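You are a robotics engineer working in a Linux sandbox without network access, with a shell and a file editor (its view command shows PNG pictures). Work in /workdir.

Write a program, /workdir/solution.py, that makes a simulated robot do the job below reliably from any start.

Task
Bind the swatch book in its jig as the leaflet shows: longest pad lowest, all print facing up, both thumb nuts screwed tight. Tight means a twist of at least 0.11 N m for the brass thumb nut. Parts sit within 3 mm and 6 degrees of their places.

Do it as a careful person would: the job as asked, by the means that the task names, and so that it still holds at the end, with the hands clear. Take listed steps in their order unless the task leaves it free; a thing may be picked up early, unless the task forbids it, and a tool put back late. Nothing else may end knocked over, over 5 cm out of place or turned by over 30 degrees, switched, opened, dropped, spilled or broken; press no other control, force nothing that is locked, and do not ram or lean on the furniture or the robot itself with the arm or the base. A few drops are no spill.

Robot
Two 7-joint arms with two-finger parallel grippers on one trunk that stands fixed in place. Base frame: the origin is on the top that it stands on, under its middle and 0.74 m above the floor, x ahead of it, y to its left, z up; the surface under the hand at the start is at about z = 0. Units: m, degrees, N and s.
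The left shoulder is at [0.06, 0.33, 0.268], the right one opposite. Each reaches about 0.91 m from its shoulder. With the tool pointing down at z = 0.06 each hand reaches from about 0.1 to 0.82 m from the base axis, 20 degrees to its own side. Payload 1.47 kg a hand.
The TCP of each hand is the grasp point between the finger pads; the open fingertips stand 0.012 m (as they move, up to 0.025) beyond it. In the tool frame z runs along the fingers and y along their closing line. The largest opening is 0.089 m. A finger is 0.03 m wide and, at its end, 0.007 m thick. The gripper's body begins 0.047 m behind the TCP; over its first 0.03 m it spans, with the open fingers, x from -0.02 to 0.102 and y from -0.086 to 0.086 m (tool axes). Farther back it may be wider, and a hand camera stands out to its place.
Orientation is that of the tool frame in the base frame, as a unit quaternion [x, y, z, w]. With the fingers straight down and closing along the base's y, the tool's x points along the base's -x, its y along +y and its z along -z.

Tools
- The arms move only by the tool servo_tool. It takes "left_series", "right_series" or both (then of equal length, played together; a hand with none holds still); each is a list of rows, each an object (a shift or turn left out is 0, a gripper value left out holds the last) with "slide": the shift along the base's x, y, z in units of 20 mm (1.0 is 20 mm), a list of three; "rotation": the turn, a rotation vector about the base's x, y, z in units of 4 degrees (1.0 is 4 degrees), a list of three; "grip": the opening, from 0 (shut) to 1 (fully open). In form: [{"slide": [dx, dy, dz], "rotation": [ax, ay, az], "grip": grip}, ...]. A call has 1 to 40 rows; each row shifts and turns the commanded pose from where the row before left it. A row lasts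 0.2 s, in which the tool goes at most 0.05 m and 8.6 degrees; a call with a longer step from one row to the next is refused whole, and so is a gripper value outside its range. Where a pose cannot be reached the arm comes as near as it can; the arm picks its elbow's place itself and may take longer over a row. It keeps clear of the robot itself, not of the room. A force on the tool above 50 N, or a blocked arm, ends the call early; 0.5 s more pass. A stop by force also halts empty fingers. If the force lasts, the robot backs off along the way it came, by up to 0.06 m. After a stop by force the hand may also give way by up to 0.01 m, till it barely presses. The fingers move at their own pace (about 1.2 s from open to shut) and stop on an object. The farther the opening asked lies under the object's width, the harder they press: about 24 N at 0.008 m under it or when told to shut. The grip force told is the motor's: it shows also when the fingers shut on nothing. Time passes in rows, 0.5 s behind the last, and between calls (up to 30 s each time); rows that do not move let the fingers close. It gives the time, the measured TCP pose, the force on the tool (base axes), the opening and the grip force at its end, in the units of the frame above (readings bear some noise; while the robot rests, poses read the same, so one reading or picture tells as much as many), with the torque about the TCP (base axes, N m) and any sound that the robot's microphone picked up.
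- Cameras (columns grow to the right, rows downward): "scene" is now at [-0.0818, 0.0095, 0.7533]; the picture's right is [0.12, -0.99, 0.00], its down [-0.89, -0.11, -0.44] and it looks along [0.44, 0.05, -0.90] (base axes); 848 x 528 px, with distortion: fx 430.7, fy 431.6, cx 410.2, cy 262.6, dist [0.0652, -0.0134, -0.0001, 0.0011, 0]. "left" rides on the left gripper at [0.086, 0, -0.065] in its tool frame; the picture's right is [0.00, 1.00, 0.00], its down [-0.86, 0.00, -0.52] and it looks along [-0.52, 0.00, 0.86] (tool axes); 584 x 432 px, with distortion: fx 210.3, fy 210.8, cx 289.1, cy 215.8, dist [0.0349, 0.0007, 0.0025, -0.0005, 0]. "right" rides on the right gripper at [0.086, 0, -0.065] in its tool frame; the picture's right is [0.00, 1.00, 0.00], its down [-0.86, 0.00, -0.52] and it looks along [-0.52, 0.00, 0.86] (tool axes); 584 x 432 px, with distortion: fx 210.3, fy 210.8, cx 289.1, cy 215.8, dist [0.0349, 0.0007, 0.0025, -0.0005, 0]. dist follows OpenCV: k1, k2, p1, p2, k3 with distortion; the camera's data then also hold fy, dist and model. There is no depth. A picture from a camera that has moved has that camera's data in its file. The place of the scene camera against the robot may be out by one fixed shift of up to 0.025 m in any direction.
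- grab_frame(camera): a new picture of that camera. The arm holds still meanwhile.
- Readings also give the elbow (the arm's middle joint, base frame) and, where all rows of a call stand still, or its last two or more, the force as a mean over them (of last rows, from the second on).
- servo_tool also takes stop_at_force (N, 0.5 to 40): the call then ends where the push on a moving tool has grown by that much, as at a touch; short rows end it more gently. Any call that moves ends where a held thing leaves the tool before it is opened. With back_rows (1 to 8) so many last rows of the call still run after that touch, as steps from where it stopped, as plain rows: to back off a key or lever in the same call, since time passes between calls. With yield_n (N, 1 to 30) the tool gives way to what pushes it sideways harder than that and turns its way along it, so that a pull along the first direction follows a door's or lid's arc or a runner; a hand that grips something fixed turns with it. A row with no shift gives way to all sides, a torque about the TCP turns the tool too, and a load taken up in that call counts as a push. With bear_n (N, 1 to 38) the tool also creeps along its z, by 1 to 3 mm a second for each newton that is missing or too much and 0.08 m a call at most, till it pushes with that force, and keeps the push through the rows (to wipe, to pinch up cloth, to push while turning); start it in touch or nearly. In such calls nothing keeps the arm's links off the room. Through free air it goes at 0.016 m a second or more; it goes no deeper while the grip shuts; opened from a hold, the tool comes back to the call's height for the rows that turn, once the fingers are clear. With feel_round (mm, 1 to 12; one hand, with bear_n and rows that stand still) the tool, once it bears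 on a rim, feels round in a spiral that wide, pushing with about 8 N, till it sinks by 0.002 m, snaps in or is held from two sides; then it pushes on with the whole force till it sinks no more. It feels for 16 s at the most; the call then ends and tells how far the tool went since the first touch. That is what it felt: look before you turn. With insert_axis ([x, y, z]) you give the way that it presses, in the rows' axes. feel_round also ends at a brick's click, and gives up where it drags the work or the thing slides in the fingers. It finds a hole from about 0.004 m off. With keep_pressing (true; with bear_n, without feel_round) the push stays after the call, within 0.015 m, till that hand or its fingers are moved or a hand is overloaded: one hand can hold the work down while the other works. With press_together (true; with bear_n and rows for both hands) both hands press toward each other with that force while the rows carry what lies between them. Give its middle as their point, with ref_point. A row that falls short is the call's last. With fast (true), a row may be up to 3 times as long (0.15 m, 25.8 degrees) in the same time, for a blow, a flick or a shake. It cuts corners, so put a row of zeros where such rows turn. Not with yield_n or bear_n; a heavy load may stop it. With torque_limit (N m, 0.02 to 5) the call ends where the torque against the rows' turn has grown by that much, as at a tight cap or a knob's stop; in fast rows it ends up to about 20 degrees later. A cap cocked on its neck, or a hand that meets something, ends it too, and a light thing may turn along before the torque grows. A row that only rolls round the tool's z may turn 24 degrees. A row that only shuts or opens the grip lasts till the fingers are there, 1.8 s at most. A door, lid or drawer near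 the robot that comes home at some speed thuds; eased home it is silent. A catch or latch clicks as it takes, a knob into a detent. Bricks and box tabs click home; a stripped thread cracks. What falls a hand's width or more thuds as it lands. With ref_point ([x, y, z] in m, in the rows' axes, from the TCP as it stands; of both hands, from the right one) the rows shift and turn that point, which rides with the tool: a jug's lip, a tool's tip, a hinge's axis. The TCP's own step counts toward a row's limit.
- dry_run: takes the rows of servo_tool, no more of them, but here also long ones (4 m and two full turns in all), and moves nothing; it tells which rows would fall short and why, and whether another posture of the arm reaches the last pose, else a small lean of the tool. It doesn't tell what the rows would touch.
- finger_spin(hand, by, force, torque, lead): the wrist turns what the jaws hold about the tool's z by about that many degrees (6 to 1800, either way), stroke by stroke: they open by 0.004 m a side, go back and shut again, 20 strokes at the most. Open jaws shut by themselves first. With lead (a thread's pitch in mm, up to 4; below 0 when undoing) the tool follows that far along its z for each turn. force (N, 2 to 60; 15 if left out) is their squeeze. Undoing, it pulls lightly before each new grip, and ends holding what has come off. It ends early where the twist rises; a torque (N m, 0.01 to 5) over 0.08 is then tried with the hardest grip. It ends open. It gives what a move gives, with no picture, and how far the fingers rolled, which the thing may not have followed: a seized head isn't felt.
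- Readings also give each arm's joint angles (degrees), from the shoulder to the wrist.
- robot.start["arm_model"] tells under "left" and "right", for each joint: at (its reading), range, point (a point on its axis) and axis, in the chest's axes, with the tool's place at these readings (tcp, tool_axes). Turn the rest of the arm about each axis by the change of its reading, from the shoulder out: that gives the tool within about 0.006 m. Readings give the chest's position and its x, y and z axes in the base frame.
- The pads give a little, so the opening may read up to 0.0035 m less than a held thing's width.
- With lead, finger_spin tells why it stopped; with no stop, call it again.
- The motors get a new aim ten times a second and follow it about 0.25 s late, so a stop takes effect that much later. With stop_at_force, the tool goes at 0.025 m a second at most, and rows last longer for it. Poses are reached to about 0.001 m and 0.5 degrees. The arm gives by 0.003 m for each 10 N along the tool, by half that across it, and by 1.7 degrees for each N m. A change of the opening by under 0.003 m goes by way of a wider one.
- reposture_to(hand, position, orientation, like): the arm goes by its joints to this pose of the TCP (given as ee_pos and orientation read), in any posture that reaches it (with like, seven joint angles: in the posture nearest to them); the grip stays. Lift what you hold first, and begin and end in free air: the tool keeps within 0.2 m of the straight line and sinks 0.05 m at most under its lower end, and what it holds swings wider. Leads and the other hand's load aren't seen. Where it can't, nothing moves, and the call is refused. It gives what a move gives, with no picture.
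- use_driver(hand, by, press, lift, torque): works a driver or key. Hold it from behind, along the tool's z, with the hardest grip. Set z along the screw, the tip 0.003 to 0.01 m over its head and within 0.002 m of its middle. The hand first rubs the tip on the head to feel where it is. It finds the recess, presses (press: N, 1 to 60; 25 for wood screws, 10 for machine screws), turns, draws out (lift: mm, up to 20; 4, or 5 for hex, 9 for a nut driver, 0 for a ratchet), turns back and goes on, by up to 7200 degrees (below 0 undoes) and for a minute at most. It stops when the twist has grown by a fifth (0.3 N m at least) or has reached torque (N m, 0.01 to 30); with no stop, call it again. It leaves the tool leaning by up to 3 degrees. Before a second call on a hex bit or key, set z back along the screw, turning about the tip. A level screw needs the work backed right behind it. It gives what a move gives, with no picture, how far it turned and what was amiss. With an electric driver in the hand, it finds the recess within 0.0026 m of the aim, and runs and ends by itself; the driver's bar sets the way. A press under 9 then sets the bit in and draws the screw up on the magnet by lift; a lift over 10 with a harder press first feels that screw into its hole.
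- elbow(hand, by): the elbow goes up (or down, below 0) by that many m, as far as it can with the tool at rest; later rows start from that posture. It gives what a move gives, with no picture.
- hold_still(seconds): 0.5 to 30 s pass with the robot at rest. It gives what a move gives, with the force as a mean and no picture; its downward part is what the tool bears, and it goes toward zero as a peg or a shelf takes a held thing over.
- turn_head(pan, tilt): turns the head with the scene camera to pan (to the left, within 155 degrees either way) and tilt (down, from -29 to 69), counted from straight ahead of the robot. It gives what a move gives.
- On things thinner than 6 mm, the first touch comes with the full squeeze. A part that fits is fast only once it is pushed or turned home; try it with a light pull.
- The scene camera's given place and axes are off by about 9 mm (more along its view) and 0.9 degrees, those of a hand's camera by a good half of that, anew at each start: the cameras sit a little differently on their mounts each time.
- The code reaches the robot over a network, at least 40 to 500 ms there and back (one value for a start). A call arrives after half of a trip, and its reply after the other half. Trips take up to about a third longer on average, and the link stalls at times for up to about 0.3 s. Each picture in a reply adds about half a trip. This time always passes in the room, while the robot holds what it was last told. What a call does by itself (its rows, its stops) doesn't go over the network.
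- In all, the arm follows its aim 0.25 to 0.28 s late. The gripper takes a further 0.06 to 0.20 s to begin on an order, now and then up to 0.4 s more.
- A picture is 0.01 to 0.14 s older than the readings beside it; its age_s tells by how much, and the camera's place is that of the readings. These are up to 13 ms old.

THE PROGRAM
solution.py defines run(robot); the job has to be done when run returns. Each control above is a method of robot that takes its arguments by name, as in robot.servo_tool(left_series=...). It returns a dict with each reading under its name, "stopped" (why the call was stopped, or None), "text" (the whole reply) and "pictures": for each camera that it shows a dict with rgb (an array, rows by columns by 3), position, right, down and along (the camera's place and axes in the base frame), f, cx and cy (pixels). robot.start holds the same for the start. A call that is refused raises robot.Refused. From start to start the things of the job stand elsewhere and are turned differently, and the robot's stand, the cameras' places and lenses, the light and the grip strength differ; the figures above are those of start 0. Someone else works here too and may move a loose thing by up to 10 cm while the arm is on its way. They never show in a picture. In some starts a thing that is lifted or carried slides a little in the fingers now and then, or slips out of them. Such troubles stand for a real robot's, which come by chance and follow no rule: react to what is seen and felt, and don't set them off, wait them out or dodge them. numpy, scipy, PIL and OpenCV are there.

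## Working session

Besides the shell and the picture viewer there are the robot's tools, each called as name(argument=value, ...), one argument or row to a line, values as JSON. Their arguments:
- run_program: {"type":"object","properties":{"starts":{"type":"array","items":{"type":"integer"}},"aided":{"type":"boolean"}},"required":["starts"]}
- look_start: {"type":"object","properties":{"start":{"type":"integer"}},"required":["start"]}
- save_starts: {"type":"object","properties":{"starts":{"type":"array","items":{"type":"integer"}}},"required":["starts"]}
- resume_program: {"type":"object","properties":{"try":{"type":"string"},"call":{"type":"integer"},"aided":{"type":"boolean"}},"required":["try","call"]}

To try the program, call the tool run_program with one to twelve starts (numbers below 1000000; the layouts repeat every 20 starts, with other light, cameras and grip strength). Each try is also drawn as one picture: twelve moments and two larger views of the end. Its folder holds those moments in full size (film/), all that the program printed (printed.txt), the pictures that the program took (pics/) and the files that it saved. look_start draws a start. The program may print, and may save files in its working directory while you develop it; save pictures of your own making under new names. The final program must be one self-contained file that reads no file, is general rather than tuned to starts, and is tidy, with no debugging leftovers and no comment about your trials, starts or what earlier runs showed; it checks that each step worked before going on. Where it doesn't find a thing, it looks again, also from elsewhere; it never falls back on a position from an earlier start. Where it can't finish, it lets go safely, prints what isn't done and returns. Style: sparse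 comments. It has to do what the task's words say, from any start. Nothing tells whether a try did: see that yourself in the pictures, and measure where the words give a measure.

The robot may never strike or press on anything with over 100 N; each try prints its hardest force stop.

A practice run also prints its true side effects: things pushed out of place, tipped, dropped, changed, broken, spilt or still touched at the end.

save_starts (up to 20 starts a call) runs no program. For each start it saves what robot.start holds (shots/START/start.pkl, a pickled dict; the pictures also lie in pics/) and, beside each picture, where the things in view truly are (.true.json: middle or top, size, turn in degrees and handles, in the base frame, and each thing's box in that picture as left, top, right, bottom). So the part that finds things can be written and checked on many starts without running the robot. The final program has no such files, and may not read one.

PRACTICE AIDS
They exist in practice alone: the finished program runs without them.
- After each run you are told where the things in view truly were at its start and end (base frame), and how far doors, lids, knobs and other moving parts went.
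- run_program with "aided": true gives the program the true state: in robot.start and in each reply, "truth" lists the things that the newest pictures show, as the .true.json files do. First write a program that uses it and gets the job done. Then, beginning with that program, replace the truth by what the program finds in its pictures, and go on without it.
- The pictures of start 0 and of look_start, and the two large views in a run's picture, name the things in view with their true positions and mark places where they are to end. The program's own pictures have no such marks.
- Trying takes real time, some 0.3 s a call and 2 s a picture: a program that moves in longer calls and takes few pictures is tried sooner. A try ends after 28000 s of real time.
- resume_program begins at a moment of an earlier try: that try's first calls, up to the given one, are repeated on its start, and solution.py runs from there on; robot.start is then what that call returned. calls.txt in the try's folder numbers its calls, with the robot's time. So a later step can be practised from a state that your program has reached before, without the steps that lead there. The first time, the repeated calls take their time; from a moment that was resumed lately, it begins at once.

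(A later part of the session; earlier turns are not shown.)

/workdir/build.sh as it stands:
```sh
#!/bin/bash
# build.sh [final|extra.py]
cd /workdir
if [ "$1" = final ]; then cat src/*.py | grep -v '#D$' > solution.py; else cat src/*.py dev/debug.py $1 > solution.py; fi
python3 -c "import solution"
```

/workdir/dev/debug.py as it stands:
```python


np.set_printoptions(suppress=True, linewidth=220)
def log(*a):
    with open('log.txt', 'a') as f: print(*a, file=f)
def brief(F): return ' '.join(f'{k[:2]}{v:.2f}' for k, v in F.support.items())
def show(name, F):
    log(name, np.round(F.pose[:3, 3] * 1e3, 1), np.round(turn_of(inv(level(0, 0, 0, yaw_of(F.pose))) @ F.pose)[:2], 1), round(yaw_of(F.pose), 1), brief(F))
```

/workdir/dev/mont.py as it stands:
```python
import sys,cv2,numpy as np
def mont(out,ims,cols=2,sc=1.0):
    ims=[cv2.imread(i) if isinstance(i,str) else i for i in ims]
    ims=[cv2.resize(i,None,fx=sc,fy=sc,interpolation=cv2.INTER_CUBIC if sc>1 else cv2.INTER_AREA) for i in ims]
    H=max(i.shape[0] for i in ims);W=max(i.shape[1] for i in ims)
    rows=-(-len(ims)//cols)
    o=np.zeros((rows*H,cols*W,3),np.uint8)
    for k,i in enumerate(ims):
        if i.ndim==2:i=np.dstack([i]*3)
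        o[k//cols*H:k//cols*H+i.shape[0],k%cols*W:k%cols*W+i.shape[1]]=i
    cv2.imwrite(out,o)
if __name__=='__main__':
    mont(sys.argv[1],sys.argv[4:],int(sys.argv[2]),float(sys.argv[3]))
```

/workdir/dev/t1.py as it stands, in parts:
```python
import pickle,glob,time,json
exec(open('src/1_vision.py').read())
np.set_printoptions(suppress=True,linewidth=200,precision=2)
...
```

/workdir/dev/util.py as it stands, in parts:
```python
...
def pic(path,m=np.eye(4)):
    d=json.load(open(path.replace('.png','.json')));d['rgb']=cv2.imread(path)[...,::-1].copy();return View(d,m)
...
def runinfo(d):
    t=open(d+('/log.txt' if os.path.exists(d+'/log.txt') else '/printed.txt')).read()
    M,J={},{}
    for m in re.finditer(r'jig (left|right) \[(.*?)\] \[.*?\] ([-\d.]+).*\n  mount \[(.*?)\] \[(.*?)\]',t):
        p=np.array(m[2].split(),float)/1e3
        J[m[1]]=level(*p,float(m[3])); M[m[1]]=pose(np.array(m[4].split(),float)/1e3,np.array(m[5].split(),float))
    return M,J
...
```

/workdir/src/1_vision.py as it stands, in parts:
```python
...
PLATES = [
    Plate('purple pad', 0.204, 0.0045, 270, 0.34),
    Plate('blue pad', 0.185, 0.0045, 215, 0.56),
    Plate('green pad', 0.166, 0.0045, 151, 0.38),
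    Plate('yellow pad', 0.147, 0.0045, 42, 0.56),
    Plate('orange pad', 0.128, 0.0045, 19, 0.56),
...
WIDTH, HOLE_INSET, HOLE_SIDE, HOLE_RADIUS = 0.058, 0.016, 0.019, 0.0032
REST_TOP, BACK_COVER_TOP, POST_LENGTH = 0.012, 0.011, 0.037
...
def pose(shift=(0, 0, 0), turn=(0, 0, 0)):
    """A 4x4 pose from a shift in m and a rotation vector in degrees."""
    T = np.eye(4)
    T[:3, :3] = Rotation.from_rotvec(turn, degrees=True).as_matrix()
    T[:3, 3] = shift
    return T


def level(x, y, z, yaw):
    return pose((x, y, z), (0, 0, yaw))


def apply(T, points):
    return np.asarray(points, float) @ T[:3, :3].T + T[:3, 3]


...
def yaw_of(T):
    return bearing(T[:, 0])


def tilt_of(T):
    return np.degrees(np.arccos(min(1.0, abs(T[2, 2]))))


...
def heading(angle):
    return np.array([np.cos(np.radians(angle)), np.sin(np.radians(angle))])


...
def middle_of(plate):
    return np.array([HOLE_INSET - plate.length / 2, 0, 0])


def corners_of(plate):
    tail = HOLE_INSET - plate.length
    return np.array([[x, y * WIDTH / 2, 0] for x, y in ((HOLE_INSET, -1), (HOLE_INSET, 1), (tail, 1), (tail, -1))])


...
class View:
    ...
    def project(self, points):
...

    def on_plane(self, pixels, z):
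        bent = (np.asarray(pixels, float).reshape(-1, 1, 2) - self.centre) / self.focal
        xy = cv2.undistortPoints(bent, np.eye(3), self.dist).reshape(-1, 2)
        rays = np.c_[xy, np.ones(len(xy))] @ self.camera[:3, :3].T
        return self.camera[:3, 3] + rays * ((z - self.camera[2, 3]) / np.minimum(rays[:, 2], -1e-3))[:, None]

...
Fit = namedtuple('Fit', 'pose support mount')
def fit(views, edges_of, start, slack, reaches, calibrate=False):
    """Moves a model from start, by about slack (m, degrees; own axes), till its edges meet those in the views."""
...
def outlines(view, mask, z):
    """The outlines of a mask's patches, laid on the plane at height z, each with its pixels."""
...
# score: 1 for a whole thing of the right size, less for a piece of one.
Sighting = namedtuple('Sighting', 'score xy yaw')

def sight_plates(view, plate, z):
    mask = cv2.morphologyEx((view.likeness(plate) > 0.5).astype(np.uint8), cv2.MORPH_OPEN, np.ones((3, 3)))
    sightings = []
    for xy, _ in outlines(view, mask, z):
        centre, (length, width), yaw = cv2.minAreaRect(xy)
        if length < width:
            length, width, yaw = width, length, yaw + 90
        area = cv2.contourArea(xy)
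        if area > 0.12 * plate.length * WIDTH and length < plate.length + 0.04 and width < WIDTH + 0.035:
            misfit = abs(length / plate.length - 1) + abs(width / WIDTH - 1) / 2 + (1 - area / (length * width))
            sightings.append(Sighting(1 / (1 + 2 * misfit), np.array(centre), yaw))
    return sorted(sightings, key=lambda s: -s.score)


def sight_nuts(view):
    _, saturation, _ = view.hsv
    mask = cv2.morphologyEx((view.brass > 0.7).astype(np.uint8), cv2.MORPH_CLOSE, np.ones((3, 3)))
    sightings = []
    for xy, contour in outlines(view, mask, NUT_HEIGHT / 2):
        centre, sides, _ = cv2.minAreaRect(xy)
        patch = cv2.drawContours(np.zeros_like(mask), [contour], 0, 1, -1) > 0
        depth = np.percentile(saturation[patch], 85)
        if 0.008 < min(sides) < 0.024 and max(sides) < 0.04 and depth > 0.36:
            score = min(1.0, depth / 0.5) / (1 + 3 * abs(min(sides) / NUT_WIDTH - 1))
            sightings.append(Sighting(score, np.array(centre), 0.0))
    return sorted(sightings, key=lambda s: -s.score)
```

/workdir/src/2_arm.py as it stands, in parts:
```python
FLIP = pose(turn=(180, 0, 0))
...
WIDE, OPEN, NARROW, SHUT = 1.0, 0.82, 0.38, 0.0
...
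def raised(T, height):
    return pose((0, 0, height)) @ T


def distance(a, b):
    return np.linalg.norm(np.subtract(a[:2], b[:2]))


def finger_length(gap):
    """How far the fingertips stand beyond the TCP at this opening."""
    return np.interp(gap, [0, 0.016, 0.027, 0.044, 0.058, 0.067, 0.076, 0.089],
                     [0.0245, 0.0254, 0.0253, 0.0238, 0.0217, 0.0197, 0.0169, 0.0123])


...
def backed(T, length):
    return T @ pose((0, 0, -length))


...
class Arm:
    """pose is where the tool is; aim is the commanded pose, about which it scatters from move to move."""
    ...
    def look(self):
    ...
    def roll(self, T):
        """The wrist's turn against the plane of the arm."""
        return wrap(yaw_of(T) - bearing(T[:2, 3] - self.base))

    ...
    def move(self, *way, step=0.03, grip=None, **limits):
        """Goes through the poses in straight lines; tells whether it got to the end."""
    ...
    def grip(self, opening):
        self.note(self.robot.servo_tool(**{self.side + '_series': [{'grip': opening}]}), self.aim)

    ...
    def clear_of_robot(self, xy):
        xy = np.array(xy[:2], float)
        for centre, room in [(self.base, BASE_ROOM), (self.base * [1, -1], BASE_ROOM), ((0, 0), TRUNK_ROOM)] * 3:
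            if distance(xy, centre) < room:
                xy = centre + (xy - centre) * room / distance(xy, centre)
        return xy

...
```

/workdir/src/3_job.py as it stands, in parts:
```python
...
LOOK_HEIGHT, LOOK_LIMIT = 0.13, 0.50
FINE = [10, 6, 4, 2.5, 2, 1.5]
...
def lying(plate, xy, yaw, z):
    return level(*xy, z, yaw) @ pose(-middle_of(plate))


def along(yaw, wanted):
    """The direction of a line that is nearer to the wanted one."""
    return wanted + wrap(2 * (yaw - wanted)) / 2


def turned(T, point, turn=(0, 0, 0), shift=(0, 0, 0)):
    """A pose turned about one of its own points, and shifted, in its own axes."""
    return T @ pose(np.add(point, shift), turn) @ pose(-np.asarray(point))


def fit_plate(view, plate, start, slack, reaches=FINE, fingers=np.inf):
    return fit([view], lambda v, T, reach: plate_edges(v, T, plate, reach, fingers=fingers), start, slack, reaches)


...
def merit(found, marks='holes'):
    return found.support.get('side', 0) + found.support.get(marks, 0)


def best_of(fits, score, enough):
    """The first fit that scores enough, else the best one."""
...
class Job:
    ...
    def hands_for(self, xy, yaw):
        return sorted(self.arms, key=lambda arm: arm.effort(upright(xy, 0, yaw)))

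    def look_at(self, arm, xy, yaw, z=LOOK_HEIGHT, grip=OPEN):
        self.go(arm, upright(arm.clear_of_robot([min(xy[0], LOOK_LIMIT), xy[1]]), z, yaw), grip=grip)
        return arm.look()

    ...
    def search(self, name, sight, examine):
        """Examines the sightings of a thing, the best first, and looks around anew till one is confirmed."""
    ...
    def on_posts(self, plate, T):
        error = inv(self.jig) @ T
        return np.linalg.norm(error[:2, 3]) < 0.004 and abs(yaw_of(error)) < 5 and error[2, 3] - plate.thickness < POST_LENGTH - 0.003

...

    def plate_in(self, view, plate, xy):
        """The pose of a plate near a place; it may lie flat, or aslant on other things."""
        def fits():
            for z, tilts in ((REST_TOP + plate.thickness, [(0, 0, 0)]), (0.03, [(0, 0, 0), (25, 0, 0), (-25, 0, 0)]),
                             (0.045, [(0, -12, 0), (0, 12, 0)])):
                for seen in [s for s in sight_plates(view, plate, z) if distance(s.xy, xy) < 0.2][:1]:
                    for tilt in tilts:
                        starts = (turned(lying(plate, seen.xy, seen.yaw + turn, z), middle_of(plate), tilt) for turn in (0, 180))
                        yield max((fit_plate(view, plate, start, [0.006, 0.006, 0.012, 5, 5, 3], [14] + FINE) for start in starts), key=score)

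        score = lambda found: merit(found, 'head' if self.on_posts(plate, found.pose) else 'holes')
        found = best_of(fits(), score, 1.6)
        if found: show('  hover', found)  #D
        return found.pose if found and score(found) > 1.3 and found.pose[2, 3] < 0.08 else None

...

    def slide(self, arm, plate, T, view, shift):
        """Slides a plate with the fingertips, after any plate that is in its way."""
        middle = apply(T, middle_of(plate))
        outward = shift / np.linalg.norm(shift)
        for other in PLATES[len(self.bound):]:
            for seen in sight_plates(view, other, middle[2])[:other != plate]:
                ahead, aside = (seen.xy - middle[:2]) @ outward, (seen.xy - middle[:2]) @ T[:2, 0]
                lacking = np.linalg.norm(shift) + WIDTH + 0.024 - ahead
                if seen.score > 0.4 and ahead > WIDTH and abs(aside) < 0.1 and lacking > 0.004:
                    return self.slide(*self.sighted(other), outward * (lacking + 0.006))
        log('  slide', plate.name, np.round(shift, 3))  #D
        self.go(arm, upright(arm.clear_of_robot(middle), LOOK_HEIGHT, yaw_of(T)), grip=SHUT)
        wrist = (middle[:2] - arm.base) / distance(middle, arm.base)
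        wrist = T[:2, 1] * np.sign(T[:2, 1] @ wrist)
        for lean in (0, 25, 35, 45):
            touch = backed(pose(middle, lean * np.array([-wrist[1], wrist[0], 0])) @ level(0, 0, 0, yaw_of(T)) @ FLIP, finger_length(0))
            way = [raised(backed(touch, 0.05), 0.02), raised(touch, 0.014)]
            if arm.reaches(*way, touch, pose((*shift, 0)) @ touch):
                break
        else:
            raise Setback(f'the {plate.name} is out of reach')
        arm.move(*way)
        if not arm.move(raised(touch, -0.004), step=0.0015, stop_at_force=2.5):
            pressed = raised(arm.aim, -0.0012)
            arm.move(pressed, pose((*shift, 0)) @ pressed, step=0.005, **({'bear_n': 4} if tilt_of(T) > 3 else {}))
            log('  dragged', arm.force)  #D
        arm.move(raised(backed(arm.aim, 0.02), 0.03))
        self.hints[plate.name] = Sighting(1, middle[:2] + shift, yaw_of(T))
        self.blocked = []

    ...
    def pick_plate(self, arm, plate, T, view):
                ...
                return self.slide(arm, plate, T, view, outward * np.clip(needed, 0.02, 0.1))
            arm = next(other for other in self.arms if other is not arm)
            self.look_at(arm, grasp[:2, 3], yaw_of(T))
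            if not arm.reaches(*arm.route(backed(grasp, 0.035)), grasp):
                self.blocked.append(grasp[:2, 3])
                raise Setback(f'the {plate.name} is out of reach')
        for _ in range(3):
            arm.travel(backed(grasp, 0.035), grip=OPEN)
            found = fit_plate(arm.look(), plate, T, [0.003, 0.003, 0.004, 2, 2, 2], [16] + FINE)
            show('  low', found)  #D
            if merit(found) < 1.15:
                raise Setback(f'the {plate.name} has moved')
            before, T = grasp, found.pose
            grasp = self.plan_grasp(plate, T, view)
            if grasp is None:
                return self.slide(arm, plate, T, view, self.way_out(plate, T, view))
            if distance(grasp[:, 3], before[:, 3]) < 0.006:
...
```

```bash
cd /workdir; grep -E "DROP|SETBACK the|low |slide|dragged|stopped|dry" runs/020_start9/log.txt | sed -E 's/ +/ /g; s/array//g; s/the force on the tool changed.*//; s/he[0-9.]+ //' | cut -c1-110 | awk '/DROP/{printf "\n"} {printf "%s |", $0}' | cut -c1-900; echo; echo; tail -n +1 runs/020_start11/log.txt | grep -A14 "DROP blue pad 1" | cut -c1-120
```

```text
 low [ 331.3 -377. 16.7] [0.2 0.1] 73.8 ho0.93 si0.92 |
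DROP purple pad 0 calls [(([-368., -62., 5.]), -89.0, 3, [0.009, 0.023])] | low [ 317.8 -373.3 14.5] [1.1 2.4] 91.2 ho0.88 si0.95 |
DROP purple pad 1 calls [(([-116., -7., 2.]), -94.0, 0, [0.011, 0.016])] | low [ 270.6 -121.2 15.5] [-0.3 0.2] 86.1 ho1.00 si1.00 |
DROP purple pad 2 calls [(([-117., -12., 2.]), -86.0, 0, [0.011, 0.016])] | low [ 263.4 -122.4 15.4] [0.7 0.4] 94.4 ho1.00 si0.95 | right 112.6 [ 0.2589 -0.1775 0.0987] [-0.1 -0.6 1. ] ['stopped in row 6 (right hand): the held thing left the |SETBACK the purple pad slipped out of the fingers | low [ 263.2 -122.9 15.3] [-0.3 0.6] 94.2 ho1.00 si0.95 | right 132.1 [ 0.259 -0.1773 0.0343] [ 0. 0.8 -0.3] ['stopped in row 21 (right hand):  | low [294.1 158.9 17. ] [0.1 0.2] 70.0 ho1.00 si1.00 |SETBACK the blue pad was not gripped | low [294.3 158.2 17.3] [-0. 0.2] 70.1 ho0.97 si0.98 |
DROP blue pad 0 calls [(([-21., -2., 33.]), -92.0, 17, [0.016, 0.073])] | low [262.2 -38.8 67.4] [ 0.8 -16.1] 88.4 ho0.68 si1.00 |SETBACK the blue pad was not gripped | low [257.5 -38.5 67.8] [ 0.7 -16. ] 87.9 ho1.00 si0.95 | low [257.8 -38.3 67.7] [ 1.1 -16. ] 87.9 ho0.88 si0.93 |
DROP blue pad 1 calls [(([-8., 52., 0.]), -94.0, 17, [0.0, 0.021])] | low [210.9 -24.1 12. ] [-11.4 -0. ] 86.4 ho0.53 si0.97 |SETBACK the blue pad was not gripped | slide blue pad [-0.055 0. ] | right 223.7 [ 0.2045 -0.095 0.038 ] [-0.2 -0.8 1.3] ['stopped in row 6 (right hand):  | dragged [ 0.4 -1. 5.8] | low [203.5 -19.6 9.8] [-7.7 -0.3] 89.2 ho0.55 si1.00 |SETBACK the blue pad was not gripped | slide blue pad [-0.049 0. ] | right 247.2 [ 0.1979 -0.0921 0.0356] [-0.1 0.7 1.1] ['stopped in row 10 (right hand):  | dragged [-0.5 -0.2 0.2] | low [193.1 -17.6 8.8] [-5.2 0.3] 90.3 ho0.53 si1.00 | slide blue pad [-0.044 0. ] | right 260.1 [ 0.194 -0.0923 0.0352] [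 0.8 -0.1 0.4] ['stopped in row 10 (right hand):  | dragged [ 0.1 0. -0.7] | slide blue pad [-0.039 0. ] | right 271.5 [ 0.1901 -0.0927 0.0335] [ 0.2 0. -0.1] ['stopped in row 12 (right hand):  | dragged [-1.2 -0.2 -0.3] | slide blue
DROP blue pad 2 calls [(([-76., -1., 7.]), -90.0, 0, [0.016, 0.02])] | dry left [0.098 0.149 0.032] 70 left hand would fall short: row 4 (row 4: joint 4, 7 at its end (1 is at the  | slide orange pad [ 0.037 -0.013] | left 331.2 [0.1855 0.1155 0.0398] [0.8 0.3 0.4] ['stopped in row 13 (left hand):  | dragged [-2.4 1.2 6.7] | dry left [0.098 0.149 0.031] 70 left hand would fall short: row 4 (row 4: joint 4, 7 at its end (1 is at the  | slide green pad [ 0.039 -0.014] | dry left [0.137 0.135 0.04 ] 70 left hand would fall short: row 3 (row 3: joint 4, 7 at its end (1 is at the  | left 343.3 [0.1076 0.1447 0.0392] [ 0.4 -0.1 0.3] ['stopped in row 12 (left hand):  | dragged [-1.8 -1.6 7.1] | low [160.8 196.7 17.1] [-0.3 0.4] 70.0 ho1.00 si0.98 |SETBACK the green pad was not gripped | low [160.5 196. 17.3] [0.1 0.2] 69.2 ho1.00 si0.97 |
DROP green pad 0 calls [(([36., 56., -2.]), -103.0, 14, [0.0, 0.018])] | low [218.1 9.2 10.3] [-10. 0.4] 77.0 ho0.70 si0.95 |SETBACK the green pad was not gripped | low [215.6 11.9 11.3] [-8.6 -0.3] 76.9 ho0.20 si0.98 |SETBACK the green pad was not gripped | slide green pad [-0.045 0.011] | right 414.2 [ 0.1978 -0.0498 0.0356] [-0.7 0.7 -0.4] ['stopped in row 10 (right hand):  | dragged [ 0.2 0.1 -0.8] | low [205.9 19.3 8.6] [-3.9 0.1] 77.9 ho0.62 si0.97 |
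DROP green pad 1 calls [(([-57., -7., 28.]), -72.0, 11, [0.02, 0.058])] | low [245.2 -85.5 53.5] [ -3.1 -10.3] 108.5 ho1.00 si1.00 |
DROP green pad 2 calls [(([-3., 75., -5.]), -91.0, 8, [0.0, 0.013])] | slide green pad [-0.032 0. ] | right 451.8 [ 0.185 -0.0935 0.0336] [0.6 0.3 0.5] ['stopped in row 10 (right hand):  | dragged [2.3 0.2 5.4] | low [171.2 -26.7 4.2] [-2.3 0.2] 87.9 ho0.88 si1.00 | slide green pad [-0.03 0. ] | right 464.2 [ 0.1687 -0.0939 0.0285] [ 0.1 -0.6 1.2] ['stopped in row 12 (right hand):  | dragged [1.7 1. 2.6] | low [150.3 -25.2 4.4] [-2.1 0.4] 87.2 ho0.88 si1.00 | right 484.2 [ 0.2601 -0.1577 0.0694] [-0.5 -0.4 -0.3] ['stopped in row 4 (right hand):  | right 488.6 [ 0.2614 -0.158 0.0695] [-0.9 -0.1 1.1] ['stopped in row 19 (right hand):  | right 489.7 [ 0.2611 -0.1573 0.0694] [-0.6 0.3 0.5] ['stopped in row 3 (right hand):  | right 490.7 [ 0.2612 -0.1574 0.069 ] [-2.1 -3.5 3.7] ['stopped in row 2 (right hand):  | right 498.4 [ 0.2589 -0.1577 0.0651] [-0.4 0.2 -0.5] ['stopped in row 6 (right h
DROP yellow pad 0 calls [(([-68., -7., 28.]), -79.0, 9, [0.024, 0.054])] |yellow pad lap 0 1 [ 0.274 -0.169] 101 | low [ 254.5 -102.6 50.4] [-1.5 -8.2] 101.2 ho1.00 si1.00 |SETBACK the yellow pad was not gripped |yellow pad lap 0 1 [ 0.266 -0.159] 101 | low [ 260.6 -100.6 51.4] [ 0. -9.8] 102.3 ho0.95 si1.00 |
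DROP yellow pad 1 calls [(([-80., -62., -3.]), -90.0, 12, [0.0, 0.017])] |yellow pad lap 0 1 [ 0.309 -0.195] 100 | slide yellow pad [ 0.046 -0. ] | right 557.4 [ 0.3226 -0.1698 0.0354] [ 0.1 -0.3 0.7] ['stopped in row 7 (right hand):  | dragged [-2.4 -0.3 5.7] |yellow pad lap 0 1 [ 0.369 -0.171] 90 | slide yellow pad [ 0.032 -0. ] | right 569.3 [ 0.336 -0.1696 0.0283] [ 0.5 -0.1 0.7] ['stopped in row 12 (right hand):  | dragged [-0.3 0.1 5.9] |yellow pad lap 0 1 [ 0.369 -0.17 ] 90 | low [ 358.4 -113.6 4.7] [ 0.2 -0.1] 98.0 ho1.00 si1.00 | right 582.4 [ 0.2991 -0.1574 0.0995] [0.5 0.3 0.4] ['stopped in row 9 (right hand): the held thing left the t |SETBACK the yellow pad slipped out of the fingers |yellow pad lap 0 1 [ 0.299 -0.157] 89 | slide yellow pad [ 0.03 -0. ] | right 591.3 [ 0.3465 -0.1676 0.0286] [0.6 0.9 0.2] ['stopped in row 11 (right hand):  | dragged [-2.2 1.1 3.6] |yellow pa
DROP orange pad 0 calls [(([72., 41., -2.]), -113.0, 13, [0.0, 0.018])] | low [236.8 25.5 11.1] [-9. 0.] 67.3 ho0.65 si1.00 |SETBACK the orange pad was not gripped | slide orange pad [0. 0.03] | right 681.4 [ 0.2179 -0.0186 0.0361] [0.5 0.3 0.7] ['stopped in row 11 (right hand):  | dragged [-0.8 -0.9 3.7] | low [237.5 47. 6.3] [-2.4 3.5] 65.1 ho0.57 si1.00 |
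DROP orange pad 1 calls [(([47., 22., 18.]), -74.0, 25, [0.0, 0.059])] | low [225.2 -1.2 11.1] [ 0.2 26. ] 105.6 ho1.00 si0.97 |
DROP orange pad 2 calls [(([-69., 83., -9.]), -85.0, 0, [0.0, 0.005])] | slide orange pad [-0.03 0. ] | right 719.5 [ 0.1774 -0.159 0.0283] [ 0.1 -0.2 0.2] ['stopped in row 12 (right hand):  | dragged [0.8 0.4 2.3] | slide orange pad [-0.03 0. ] | right 730.1 [ 0.1732 -0.1577 0.0283] [-0.4 0.6 -0.5] ['stopped in row 14 (right hand):  | dragged [ 1. -1. 3.7] | slide orange pad [-0.03 0. ] | right 740.5 [ 0.1733 -0.1607 0.0287] [-0.2 0. 0.4] ['stopped in row 11 (right hand):  | dragged [0.7 0.1 2.8] | low [ 146.9 -111. 4.3] [0. 0.6] 89.6 ho1.00 si1.00 | right 754.7 [ 0.146 -0.1577 0.031 ] [0. 0.1 2. ] ['stopped in row 4 (right hand):  |SETBACK the orange pad was not gripped | dry right [ 0.147 -0.183 0.024] 90 right hand would fall short: row 4 (row 4: joint 4 at its end (1 is at the | slide orange pad [ 0.064 -0. ] | low [ 147.6 -111.1 4.4] [0.1 0.5] 89.5 ho1.00 si0.97 | right 784.0 [ 0.1


DROP blue pad 1 calls [(array([-78.,   3.,  24.]), -90.0, 11, [0.016, 0.055])]
SETBACK chaos
blue pad lap 0 1 [0.31  0.083] 90
  hover [308.8 156.1  51.4] [ -0.2 -10.2] 90.1 he0.39 ho1.00 si1.00
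  low [308.8 156.   51.7] [  0.3 -10.7] 90.1 he1.00 ho1.00 si0.97
DROP blue pad 2 calls [(array([28.,  1., 28.]), -89.0, 23, [0.0, 0.077])]
SETBACK chaos
blue pad lap 0 1 [0.318 0.19 ] 91
blue pad lap 0 0.78 [0.542 0.361] 73
blue pad lap 1 0.66 [0.313 0.185] 91
blue pad lap 2 0.61 [0.333 0.207] 107
blue pad lap 3 0.63 [0.303 0.178] 80
blue pad lap 3 0.61 [0.334 0.204] 107
blue pad lap 4 0.64 [0.31 0.17] 90
blue pad lap 4 0.6 [0.333 0.208] 106
```

```bash
cd /workdir && cat > dev/at.py <<'E'
# at.py run out t1 t2 ... : the pictures taken first after these robot times
import sys,glob,os
sys.path.insert(0,'/workdir/dev')
from mont import mont
d=sys.argv[1]
ps=[f for f in sorted(glob.glob(d+'/pics/*.png')) if not os.path.basename(f).startswith('000')]
cs=[l.split() for l in open(d+'/calls.txt') if 'grab_frame' in l]
import re
ts=[float(re.search(r'([\d.]+) ?s',' '.join(c))[1]) for c in cs]
out=[]
for t in sys.argv[3:]:
    k=0
    if '+' in t: t,k=t.split('+')
    i=next(i for i,x in enumerate(ts) if x>=float(t))+int(k); out.append(ps[i]); print(ps[i],cs[i][:3])
mont('v/a.png',out,int(sys.argv[2]),1.0 if len(out)<5 else 0.75)
E
head -3 runs/020_start9/calls.txt | cut -c1-150; python3 dev/at.py runs/020_start9 3 712 720 731 741 212 224; ls runs/020_start11/pics | tail -22 | tr '\n' ' '
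```

```text
1 1.2 s servo_tool
2 6.0 s reposture_to
3 9.2 s reposture_to
runs/020_start9/pics/628_right.png ['577', '712.6', 's']
runs/020_start9/pics/638_right.png ['587', '723.1', 's']
runs/020_start9/pics/646_right.png ['595', '733.6', 's']
runs/020_start9/pics/657_right.png ['605', '749.4', 's']
runs/020_start9/pics/210_right.png ['181', '218.8', 's']
runs/020_start9/pics/219_right.png ['189', '229.6', 's']
208_right.json 208_right.png 213_left.json 213_left.png 215_left.json 215_left.png 218_scene.json 218_scene.png 221_left.json 221_left.png 225_right.json 225_right.png 230_left.json 230_left.png 232_left.json 232_left.png 237_right.json 237_right.png 240_right.json 240_right.png 242_right.json 242_right.png 
```

View /workdir/v/a.png

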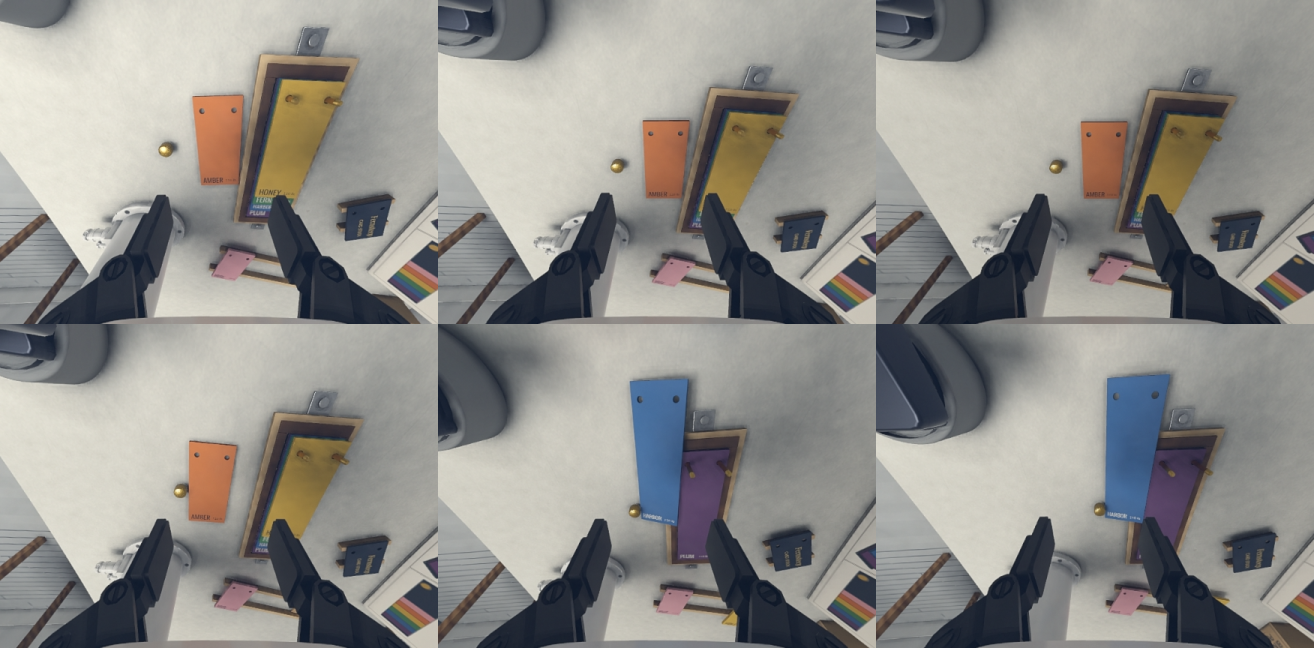

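```bash
cd /workdir && cat > dev/e2.py <<'E'


def truth_of(robot, side, word):
    t = robot.grab_frame(camera=side).get('truth') or []
    t = t['things'] if isinstance(t, dict) and 'things' in t else t
    return [(x['centre'], x['yaw'], x['tilt']) for x in t if word in x['name']]
def run(robot):
    a=Arm(robot,'right'); a.look(); a.look()
    a.grip(SHUT)
    def where():
        return truth_of(robot,'right','orange')[0]
    for name,lean,yaw,press,opts,d in [('plain',0,90,0.0012,{},(-0.02,0)),('plain y',0,90,0.0012,{},(0,0.02)),('deep',0,90,0.004,{},(0,0.02)),('bear4',0,90,0.0012,{'bear_n':4},(0,-0.02)),('bear10',0,90,0.0012,{'bear_n':10},(0,0.02)),
                                  ('lean',15,90,0.002,{},(0,-0.02)),('leanx',-15,90,0.002,{},(0,0.02)),('deep x',0,90,0.004,{},(-0.02,0)),('deep x',0,90,0.004,{},(0.015,0))]:
        c,y,t=where()
        touch=backed(pose((c[0],c[1],0.0045),(0,lean,0) if lean>0 else (lean,0,0))@level(0,0,0,yaw)@FLIP,finger_length(0))
        a.move(raised(touch,0.05),raised(touch,0.014))
        a.move(raised(touch,-0.004),step=0.0015,stop_at_force=2.5)
        p=raised(a.aim,-press); a.move(p); f0=a.force
        a.move(pose((*d,0))@p,step=0.005,**opts); f=a.force
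        a.move(raised(a.aim,0.06))
        c2,y2,_=where()
        print(name,d,np.round(np.subtract(c2,c)*1e3),y2-y,f0,f)
E
./build.sh dev/e2.py
```

```text
(no output)
```

resume_program(
  try="020_start9",
  call=577,
  aided=true,
)

```text
start 9: the program ran to its end; ended at 784 s after 66 calls; force stops 2, the hardest at 55 N; side effects: none; picture: runs/021_start9/film.png
truly, at the start (base frame, m): purple card pad middle [0.309, -0.459, 0.014], turned -106.0 degrees; blue card pad middle [0.269, 0.086, 0.014], turned -110.0 degrees; green card pad middle [0.099, 0.148, 0.014], turned -110.0 degrees; yellow card pad middle [0.395, -0.484, 0.014], turned -106.0 degrees; orange card pad middle [0.184, 0.117, 0.014], turned -110.0 degrees; pink card pad middle [0.222, -0.434, 0.014], turned -106.0 degrees; front cover middle [0.425, -0.269, 0.014], turned -68.0 degrees; brass thumb nut middle [0.168, -0.167, 0.007], turned -80.0 degrees; brass thumb nut middle [0.366, 0.141, 0.007], turned 113.0 degrees; cover rest middle [0.425, -0.269, 0.006], turned -68.0 degrees; cover board carton middle [0.65, 0.26, 0.045], turned -88.0 degrees; leaflet middle [0.606, -0.231, 0.133], turned -86.0 degrees; back cover middle [0.26, -0.18, 0.028], turned -90.0 degrees; card rest middle [0.184, 0.117, 0.006], turned -110.0 degrees; card rest middle [0.309, -0.459, 0.006], turned -106.0 degrees
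truly, at the end (base frame, m): purple card pad middle [0.272, -0.203, 0.013], turned -87.0 degrees; blue card pad middle [0.238, -0.169, 0.028], turned -106.0 degrees; green card pad middle [0.143, 0.134, 0.014], turned -106.0 degrees; yellow card pad middle [0.395, -0.484, 0.014], turned -106.0 degrees; orange card pad middle [0.161, -0.138, 0.002], turned -94.0 degrees; pink card pad middle [0.252, -0.444, 0.014], turned -106.0 degrees; front cover middle [0.425, -0.269, 0.014], turned -68.0 degrees; brass thumb nut middle [0.108, -0.166, 0.007], turned -95.0 degrees; brass thumb nut middle [0.366, 0.141, 0.007], turned 113.0 degrees; back cover middle [0.261, -0.179, 0.028], turned -90.0 degrees; card rest middle [0.186, 0.126, 0.006], turned -106.0 degrees; cover rest middle [0.425, -0.269, 0.006], turned -68.0 degrees; card rest middle [0.309, -0.459, 0.006], turned -106.0 degrees; leaflet middle [0.606, -0.231, 0.133], turned -86.0 degrees
plain (-0.02, 0) [-4. -1. -1.] -4.0 [-0.4 -1.   3.4] [-0.5 -0.7  0.3]
plain y (0, 0.02) [-8.  0. -8.] -10.0 [-1.3  0.6  3. ] [-0.5  0.2  0.1]
deep (0, 0.02) [ 0. 20.  0.] 0.0 [-1.3 -2.2 14.6] [ 0.8 -9.5 23.1]
bear4 (0, -0.02) [  0. -19.   0.] 0.0 [-0.3 -2.   3.3] [-0.4  2.   4. ]
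bear10 (0, 0.02) [ 1. 19.  0.] 0.0 [-0.4 -1.4  4.1] [-1.  -4.7 11.4]
lean (0, -0.02) [  0. -19.   0.] 0.0 [ 0.4 -1.   7.3] [-0.5  5.3 11.9]
leanx (0, 0.02) [-1. 19.  0.] 0.0 [ 1.4 -3.   7.6] [-0.9 -2.7 10.6]
deep x (-0.02, 0) [-18.   0.   0.] 1.0 [-2.8 -3.9 15.4] [ 3.8 -2.4 18.8]
deep x (0.015, 0) [15.  1.  0.] -1.0 [-1.7 -4.8 16.4] [-2.   2.  22.5]
```

```bash
cd /workdir && python3 -c "import cv2;print(cv2.__version__)"; python3 dev/mont.py v/a.png 2 0.8 runs/020_start11/pics/{237,240}_right.png
```

```text
4.12.0
```

View /workdir/v/a.png

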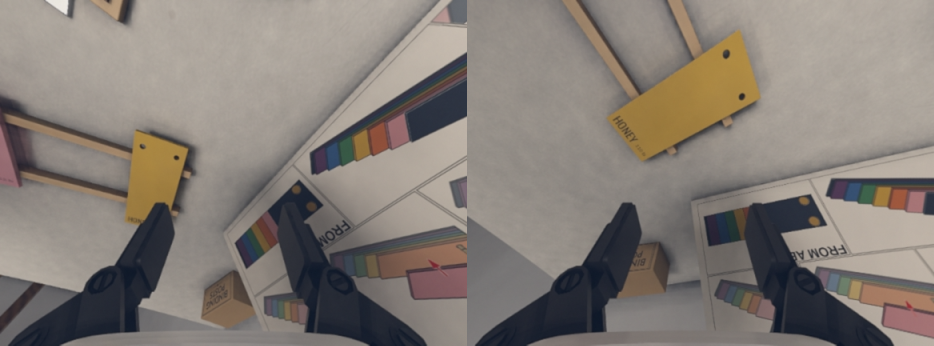

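```bash
cd /workdir && tail -n 12 runs/020_start11/log.txt | cut -c1-100; ls runs/020_start11/pics/*.png | tail -36 | xargs -n1 basename | tr '\n' ' '; python3 - <<'E'
import glob,sys
sys.path.insert(0,'dev')
from mont import mont
f=sorted(glob.glob('runs/020_start11/pics/*.png'))
mont('v/a.png',[f[-31],f[-30],f[-29],f[-28],f[-25],f[-24]],3,0.7)
E
```

```text
blue pad lap 0 1 [0.318 0.19 ] 91
blue pad lap 0 0.78 [0.542 0.361] 73
blue pad lap 1 0.66 [0.313 0.185] 91
blue pad lap 2 0.61 [0.333 0.207] 107
blue pad lap 3 0.63 [0.303 0.178] 80
blue pad lap 3 0.61 [0.334 0.204] 107
blue pad lap 4 0.64 [0.31 0.17] 90
blue pad lap 4 0.6 [0.333 0.208] 106
blue pad lap 4 0.35 [ 0.66 -0.1 ] 125
  hover [ 690.9 -162.5   58.5] [ -2.1 -11.9] 163.9 he0.11 ho0.42 si0.40
  hover [ 721.5 -105.8   38.4] [3.8 1.1] -157.8 he0.22 ho0.57 si0.28
SETBACK the blue pad was not found
102_right.png 106_right.png 112_right.png 115_right.png 121_left.png 124_left.png 133_left.png 135_left.png 138_left.png 147_left.png 150_left.png 153_left.png 162_left.png 164_left.png 166_left.png 170_scene.png 173_left.png 178_right.png 182_left.png 186_scene.png 189_left.png 193_right.png 198_left.png 201_scene.png 204_left.png 208_right.png 213_left.png 215_left.png 218_scene.png 221_left.png 225_right.png 230_left.png 232_left.png 237_right.png 240_right.png 242_right.png 
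```

View /workdir/v/a.png

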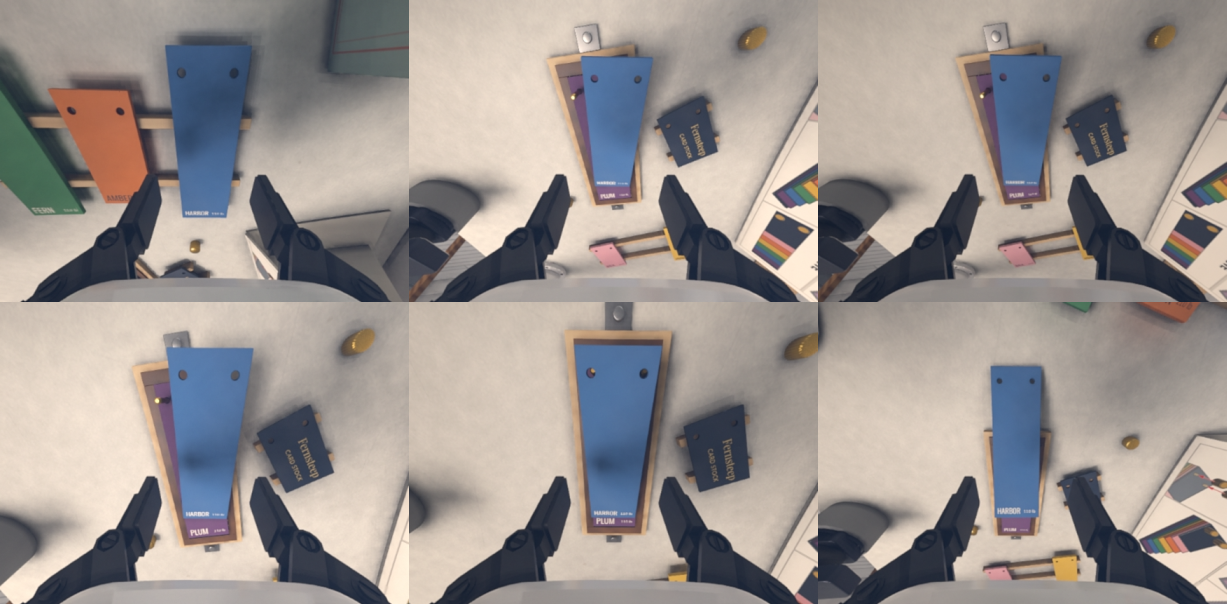

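```bash
cd /workdir && python3 - <<'E'
p='src/1_vision.py'; s=open(p).read()
s=s.replace('''    def on_plane(self, pixels, z):
        bent = (np.asarray(pixels, float).reshape(-1, 1, 2) - self.centre) / self.focal
        xy = cv2.undistortPoints(bent, np.eye(3), self.dist).reshape(-1, 2)
''','''    def straighten(self, pixels):
        bent = (np.asarray(pixels, float).reshape(-1, 1, 2) - self.centre) / self.focal
        return cv2.undistortPoints(bent, np.eye(3), self.dist).reshape(-1, 2)

    def on_plane(self, pixels, z):
        xy = self.straighten(pixels)
''')
s=s.replace("Sighting = namedtuple('Sighting', 'score xy yaw')","Sighting = namedtuple('Sighting', 'score xy yaw outline', defaults=[0.0, None])")
s=s.replace('''    for xy, _ in outlines(view, mask, z):
        centre, (length''','''    for xy, contour in outlines(view, mask, z):
        centre, (length''')
s=s.replace("length < plate.length + 0.04 and width < WIDTH + 0.035:","length < 1.5 * plate.length and width < 2 * WIDTH:")
s=s.replace("np.array(centre), yaw))","np.array(centre), yaw, contour))")
s=s.replace("np.array(centre), 0.0))","np.array(centre)))")
s=s.replace('''def sight_nuts(view):''','''def poses_from_corners(view, plate, outline):
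    """The poses, face up, that would give a plate the four corners of this outline."""
    hull = cv2.convexHull(outline, clockwise=True)
    corners = next(found for found in (cv2.approxPolyDP(hull, slack, True) for slack in range(2, 999)) if len(found) <= 4)
    poses = []
    for first in range(4) if len(corners) == 4 else ():
        seen = np.roll(view.straighten(corners), first, 0)
        solved, turn, shift = cv2.solvePnP(corners_of(plate), seen, np.eye(3), None, flags=cv2.SOLVEPNP_IPPE)
        if solved and np.isfinite(turn).all():
            T = view.camera @ pose(shift.ravel(), np.degrees(turn.ravel()))
            miss = np.abs(view.straighten(view.project(apply(T, corners_of(plate)))) - seen).max()
            if T[2, 2] > 0.4 and -0.04 < T[2, 3] < 0.12 and miss < 0.06:
                poses.append(T)
    return poses


def sight_nuts(view):''')
open(p,'w').write(s)

p='src/3_job.py'; s=open(p).read()
s=s.replace('''def fit_plate(view, plate, start, slack, reaches=FINE, fingers=np.inf):
    return fit([view], lambda''','''def fit_plate(views, plate, start, slack, reaches=FINE, fingers=np.inf):
    return fit(views, lambda''')
s=s.replace("fit_plate(view, ","fit_plate([view], ").replace("fit_plate(arm.look(), ","fit_plate([arm.look()], ")
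a=s.index("    def plate_in("); b=s.index("    def slide(")
s=s[:a]+'''    def plate_in(self, views, plate, xy):
        """The fit of a plate near a place; it may lie flat, or aslant on other things."""
        def starts():
            for view in views:
                for seen in [s for s in sight_plates(view, plate, top) if distance(s.xy, xy) < 0.2][:1]:
                    yield [lying(plate, seen.xy, seen.yaw + turn, top) for turn in (0, 180)]
                    yield poses_from_corners(view, plate, seen.outline)
            for seen in [s for s in sight_plates(views[0], plate, 0.03) if distance(s.xy, xy) < 0.2][:1]:
                for tilt in ((0, 0, 0), (25, 0, 0), (-25, 0, 0), (0, -15, 0), (0, 15, 0)):
                    yield [turned(lying(plate, seen.xy, seen.yaw + turn, 0.03), middle_of(plate), tilt) for turn in (0, 180)]

        top = REST_TOP + plate.thickness
        slack = [0.008, 0.008, 0.015, 10, 10, 3]
        score = lambda found: self.worth(plate, found)
        found = best_of((max((fit_plate(views, plate, start, slack, [14] + FINE) for start in group), key=score)
                         for group in starts() if group), score, 1.7)
        if found: show(f'  hover{len(views)}', found)  #D
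        return found

    def worth(self, plate, found):
        return merit(found, 'head' if self.on_posts(plate, found.pose) else 'holes') * (-0.004 < found.pose[2, 3] < 0.1)

    def examine_plate(self, plate, seen):
        """Measures a plate from above, and also from the side unless it plainly lies flat."""
        for z in (LOOK_HEIGHT, LOOK_HEIGHT, 0.17, 0.11):
            yaw = along(seen.yaw, yaw_of(self.jig))
            arm = self.hands_for(seen.xy, yaw)[0]
            view = self.look_at(arm, seen.xy, yaw, z)
            near = [s for s in sight_plates(view, plate, REST_TOP + plate.thickness) if distance(s.xy, seen.xy) < 0.2]
            if not near or near[0].xy[0] > 0.66:
                return None
            centred, seen = distance(near[0].xy, arm.pose[:, 3]) < 0.08, near[0]
            found = self.plate_in([view], plate, seen.xy)
            if self.worth(plate, found) < 1.6 or tilt_of(found.pose) > 2:
                if not centred and distance(arm.clear_of_robot(seen.xy), arm.pose[:, 3]) > 0.04 and seen.xy[0] < LOOK_LIMIT:
                    continue
                aside = 0.06 * heading(yaw - 90) * (1 if arm.pose[0, 3] < 0.4 else -1)
                found = self.plate_in([view, self.look_at(arm, arm.pose[:2, 3] + aside, yaw, z)], plate, seen.xy)
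            if self.worth(plate, found) > 1.3:
                self.hints[plate.name] = Sighting(1, apply(found.pose, middle_of(plate))[:2], yaw_of(found.pose))
                return arm, found.pose, view

'''+s[b:]
open(p,'w').write(s)
E
cat > dev/t4.py <<'E'
exec(open('dev/util.py').read())
class R: start=None
job=Job.__new__(Job)
for d,nums,P in [('runs/020_start11',['133','135','182','198'],1),('runs/020_start9',['210','219'],1),('runs/020_start9',['628','638'],4)]:
    M,J=runinfo(d); job.jigs=J
    for n in nums:
        f=glob.glob(f'{d}/pics/{n}_*.png')[0]; v=pic(f,M[f.split('_')[-1][:-4]])
        s=sight_plates(v,PLATES[P],0.0165)
        print(n,[(round(x.score,2),x.xy) for x in s[:2]])
        for T in poses_from_corners(v,PLATES[P],s[0].outline): show('   pnp',Fit(T,{},None))
        t=time.time(); job.plate_in([v],PLATES[P],s[0].xy); print('     ',round(time.time()-t,2))
E
python3 dev/t4.py
```

```text
133 [(0.63, array([0.32, 0.1 ])), (0.37, array([-0.05, -0.05]))]
   pnp [335.3 169.8  50.5] [ -3.9 -13.4] 81.5 
   pnp [313.3  22.7  14.9] [ 3.9 13.4] -98.5 
  hover1 [334.9 170.   55. ] [  0.7 -11.7] 81.4 he0.78 ho1.00 si1.00
      0.11
135 [(0.63, array([0.32, 0.1 ])), (0.38, array([-0.05, -0.05]))]
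   pnp [334.8 170.1  49.6] [ -2.8 -13.2] 81.7 
   pnp [313.4  22.7  14.5] [ 2.8 13.2] -98.3 
  hover1 [334.9 170.   55.3] [  0.1 -11.7] 81.4 he0.89 ho1.00 si1.00
      0.11
182 [(0.4, array([0.31, 0.15])), (0.37, array([-0.14, -0.17]))]
   pnp [307.6 257.6   3.4] [-18.6  25. ] 90.8 
   pnp [309.5 119.2  68.6] [ 18.6 -25. ] -89.2 
  hover1 [308.  258.7  10.3] [ 0.2 23.4] 91.4 he1.00 ho1.00 si0.97
      0.24
198 [(0.4, array([0.31, 0.14])), (0.36, array([0.63, 0.03]))]
   pnp [310.9 256.9 -16.9] [31.2 38.6] 94.2 
   pnp [319.6 139.5  80.9] [-31.2 -38.6] -85.8 
  hover1 [308.5 258.9   8.5] [ 7.9 24.1] 91.3 he0.61 ho0.65 si0.88
      0.8
210 [(0.77, array([ 0.21, -0.1 ])), (0.45, array([-0.03, -0.55]))]
   pnp [207.8 -20.8  22.6] [-24.   -6.4] 87.1 
   pnp [ 200.  -172.6    5.3] [24.   6.4] -92.9 
  hover1 [207.8 -19.3   9.1] [-13.3  -0.4] 87.3 he0.78 ho0.93 si1.00
      0.13
219 [(0.8, array([ 0.2 , -0.09])), (0.4, array([-0.04, -0.53]))]
   pnp [199.5 -19.   18. ] [-25.8  -6.8] 91.2 
   pnp [ 202.7 -170.9   -0.6] [25.8  6.8] -88.8 
  hover1 [202.3 -17.9  11.8] [-9.9 -0.6] 89.4 he1.00 ho1.00 si1.00
      0.12
628 [(0.78, array([ 0.18, -0.15])), (0.41, array([ 0.62, -0.43]))]
   pnp [ 172.3 -114.1   -7.4] [0.3 3.1] 95.1 
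   pnp [ 180.7 -209.5   -2.1] [-0.3 -3.1] -84.9 
  hover1 [ 172.3 -111.5    4. ] [ 0.7 -1.2] 94.6 he1.00 ho1.00 si1.00
      0.14
638 [(0.78, array([ 0.17, -0.15])), (0.4, array([ 0.62, -0.44]))]
   pnp [ 170.6 -118.8  -13.6] [-1.6  4.5] 93.9 
   pnp [ 177.  -214.3   -6.1] [ 1.6 -4.5] -86.1 
  hover1 [ 168.7 -112.5    3.7] [ 0.3 -0.3] 95.0 he1.00 ho1.00 si1.00
      0.13
```

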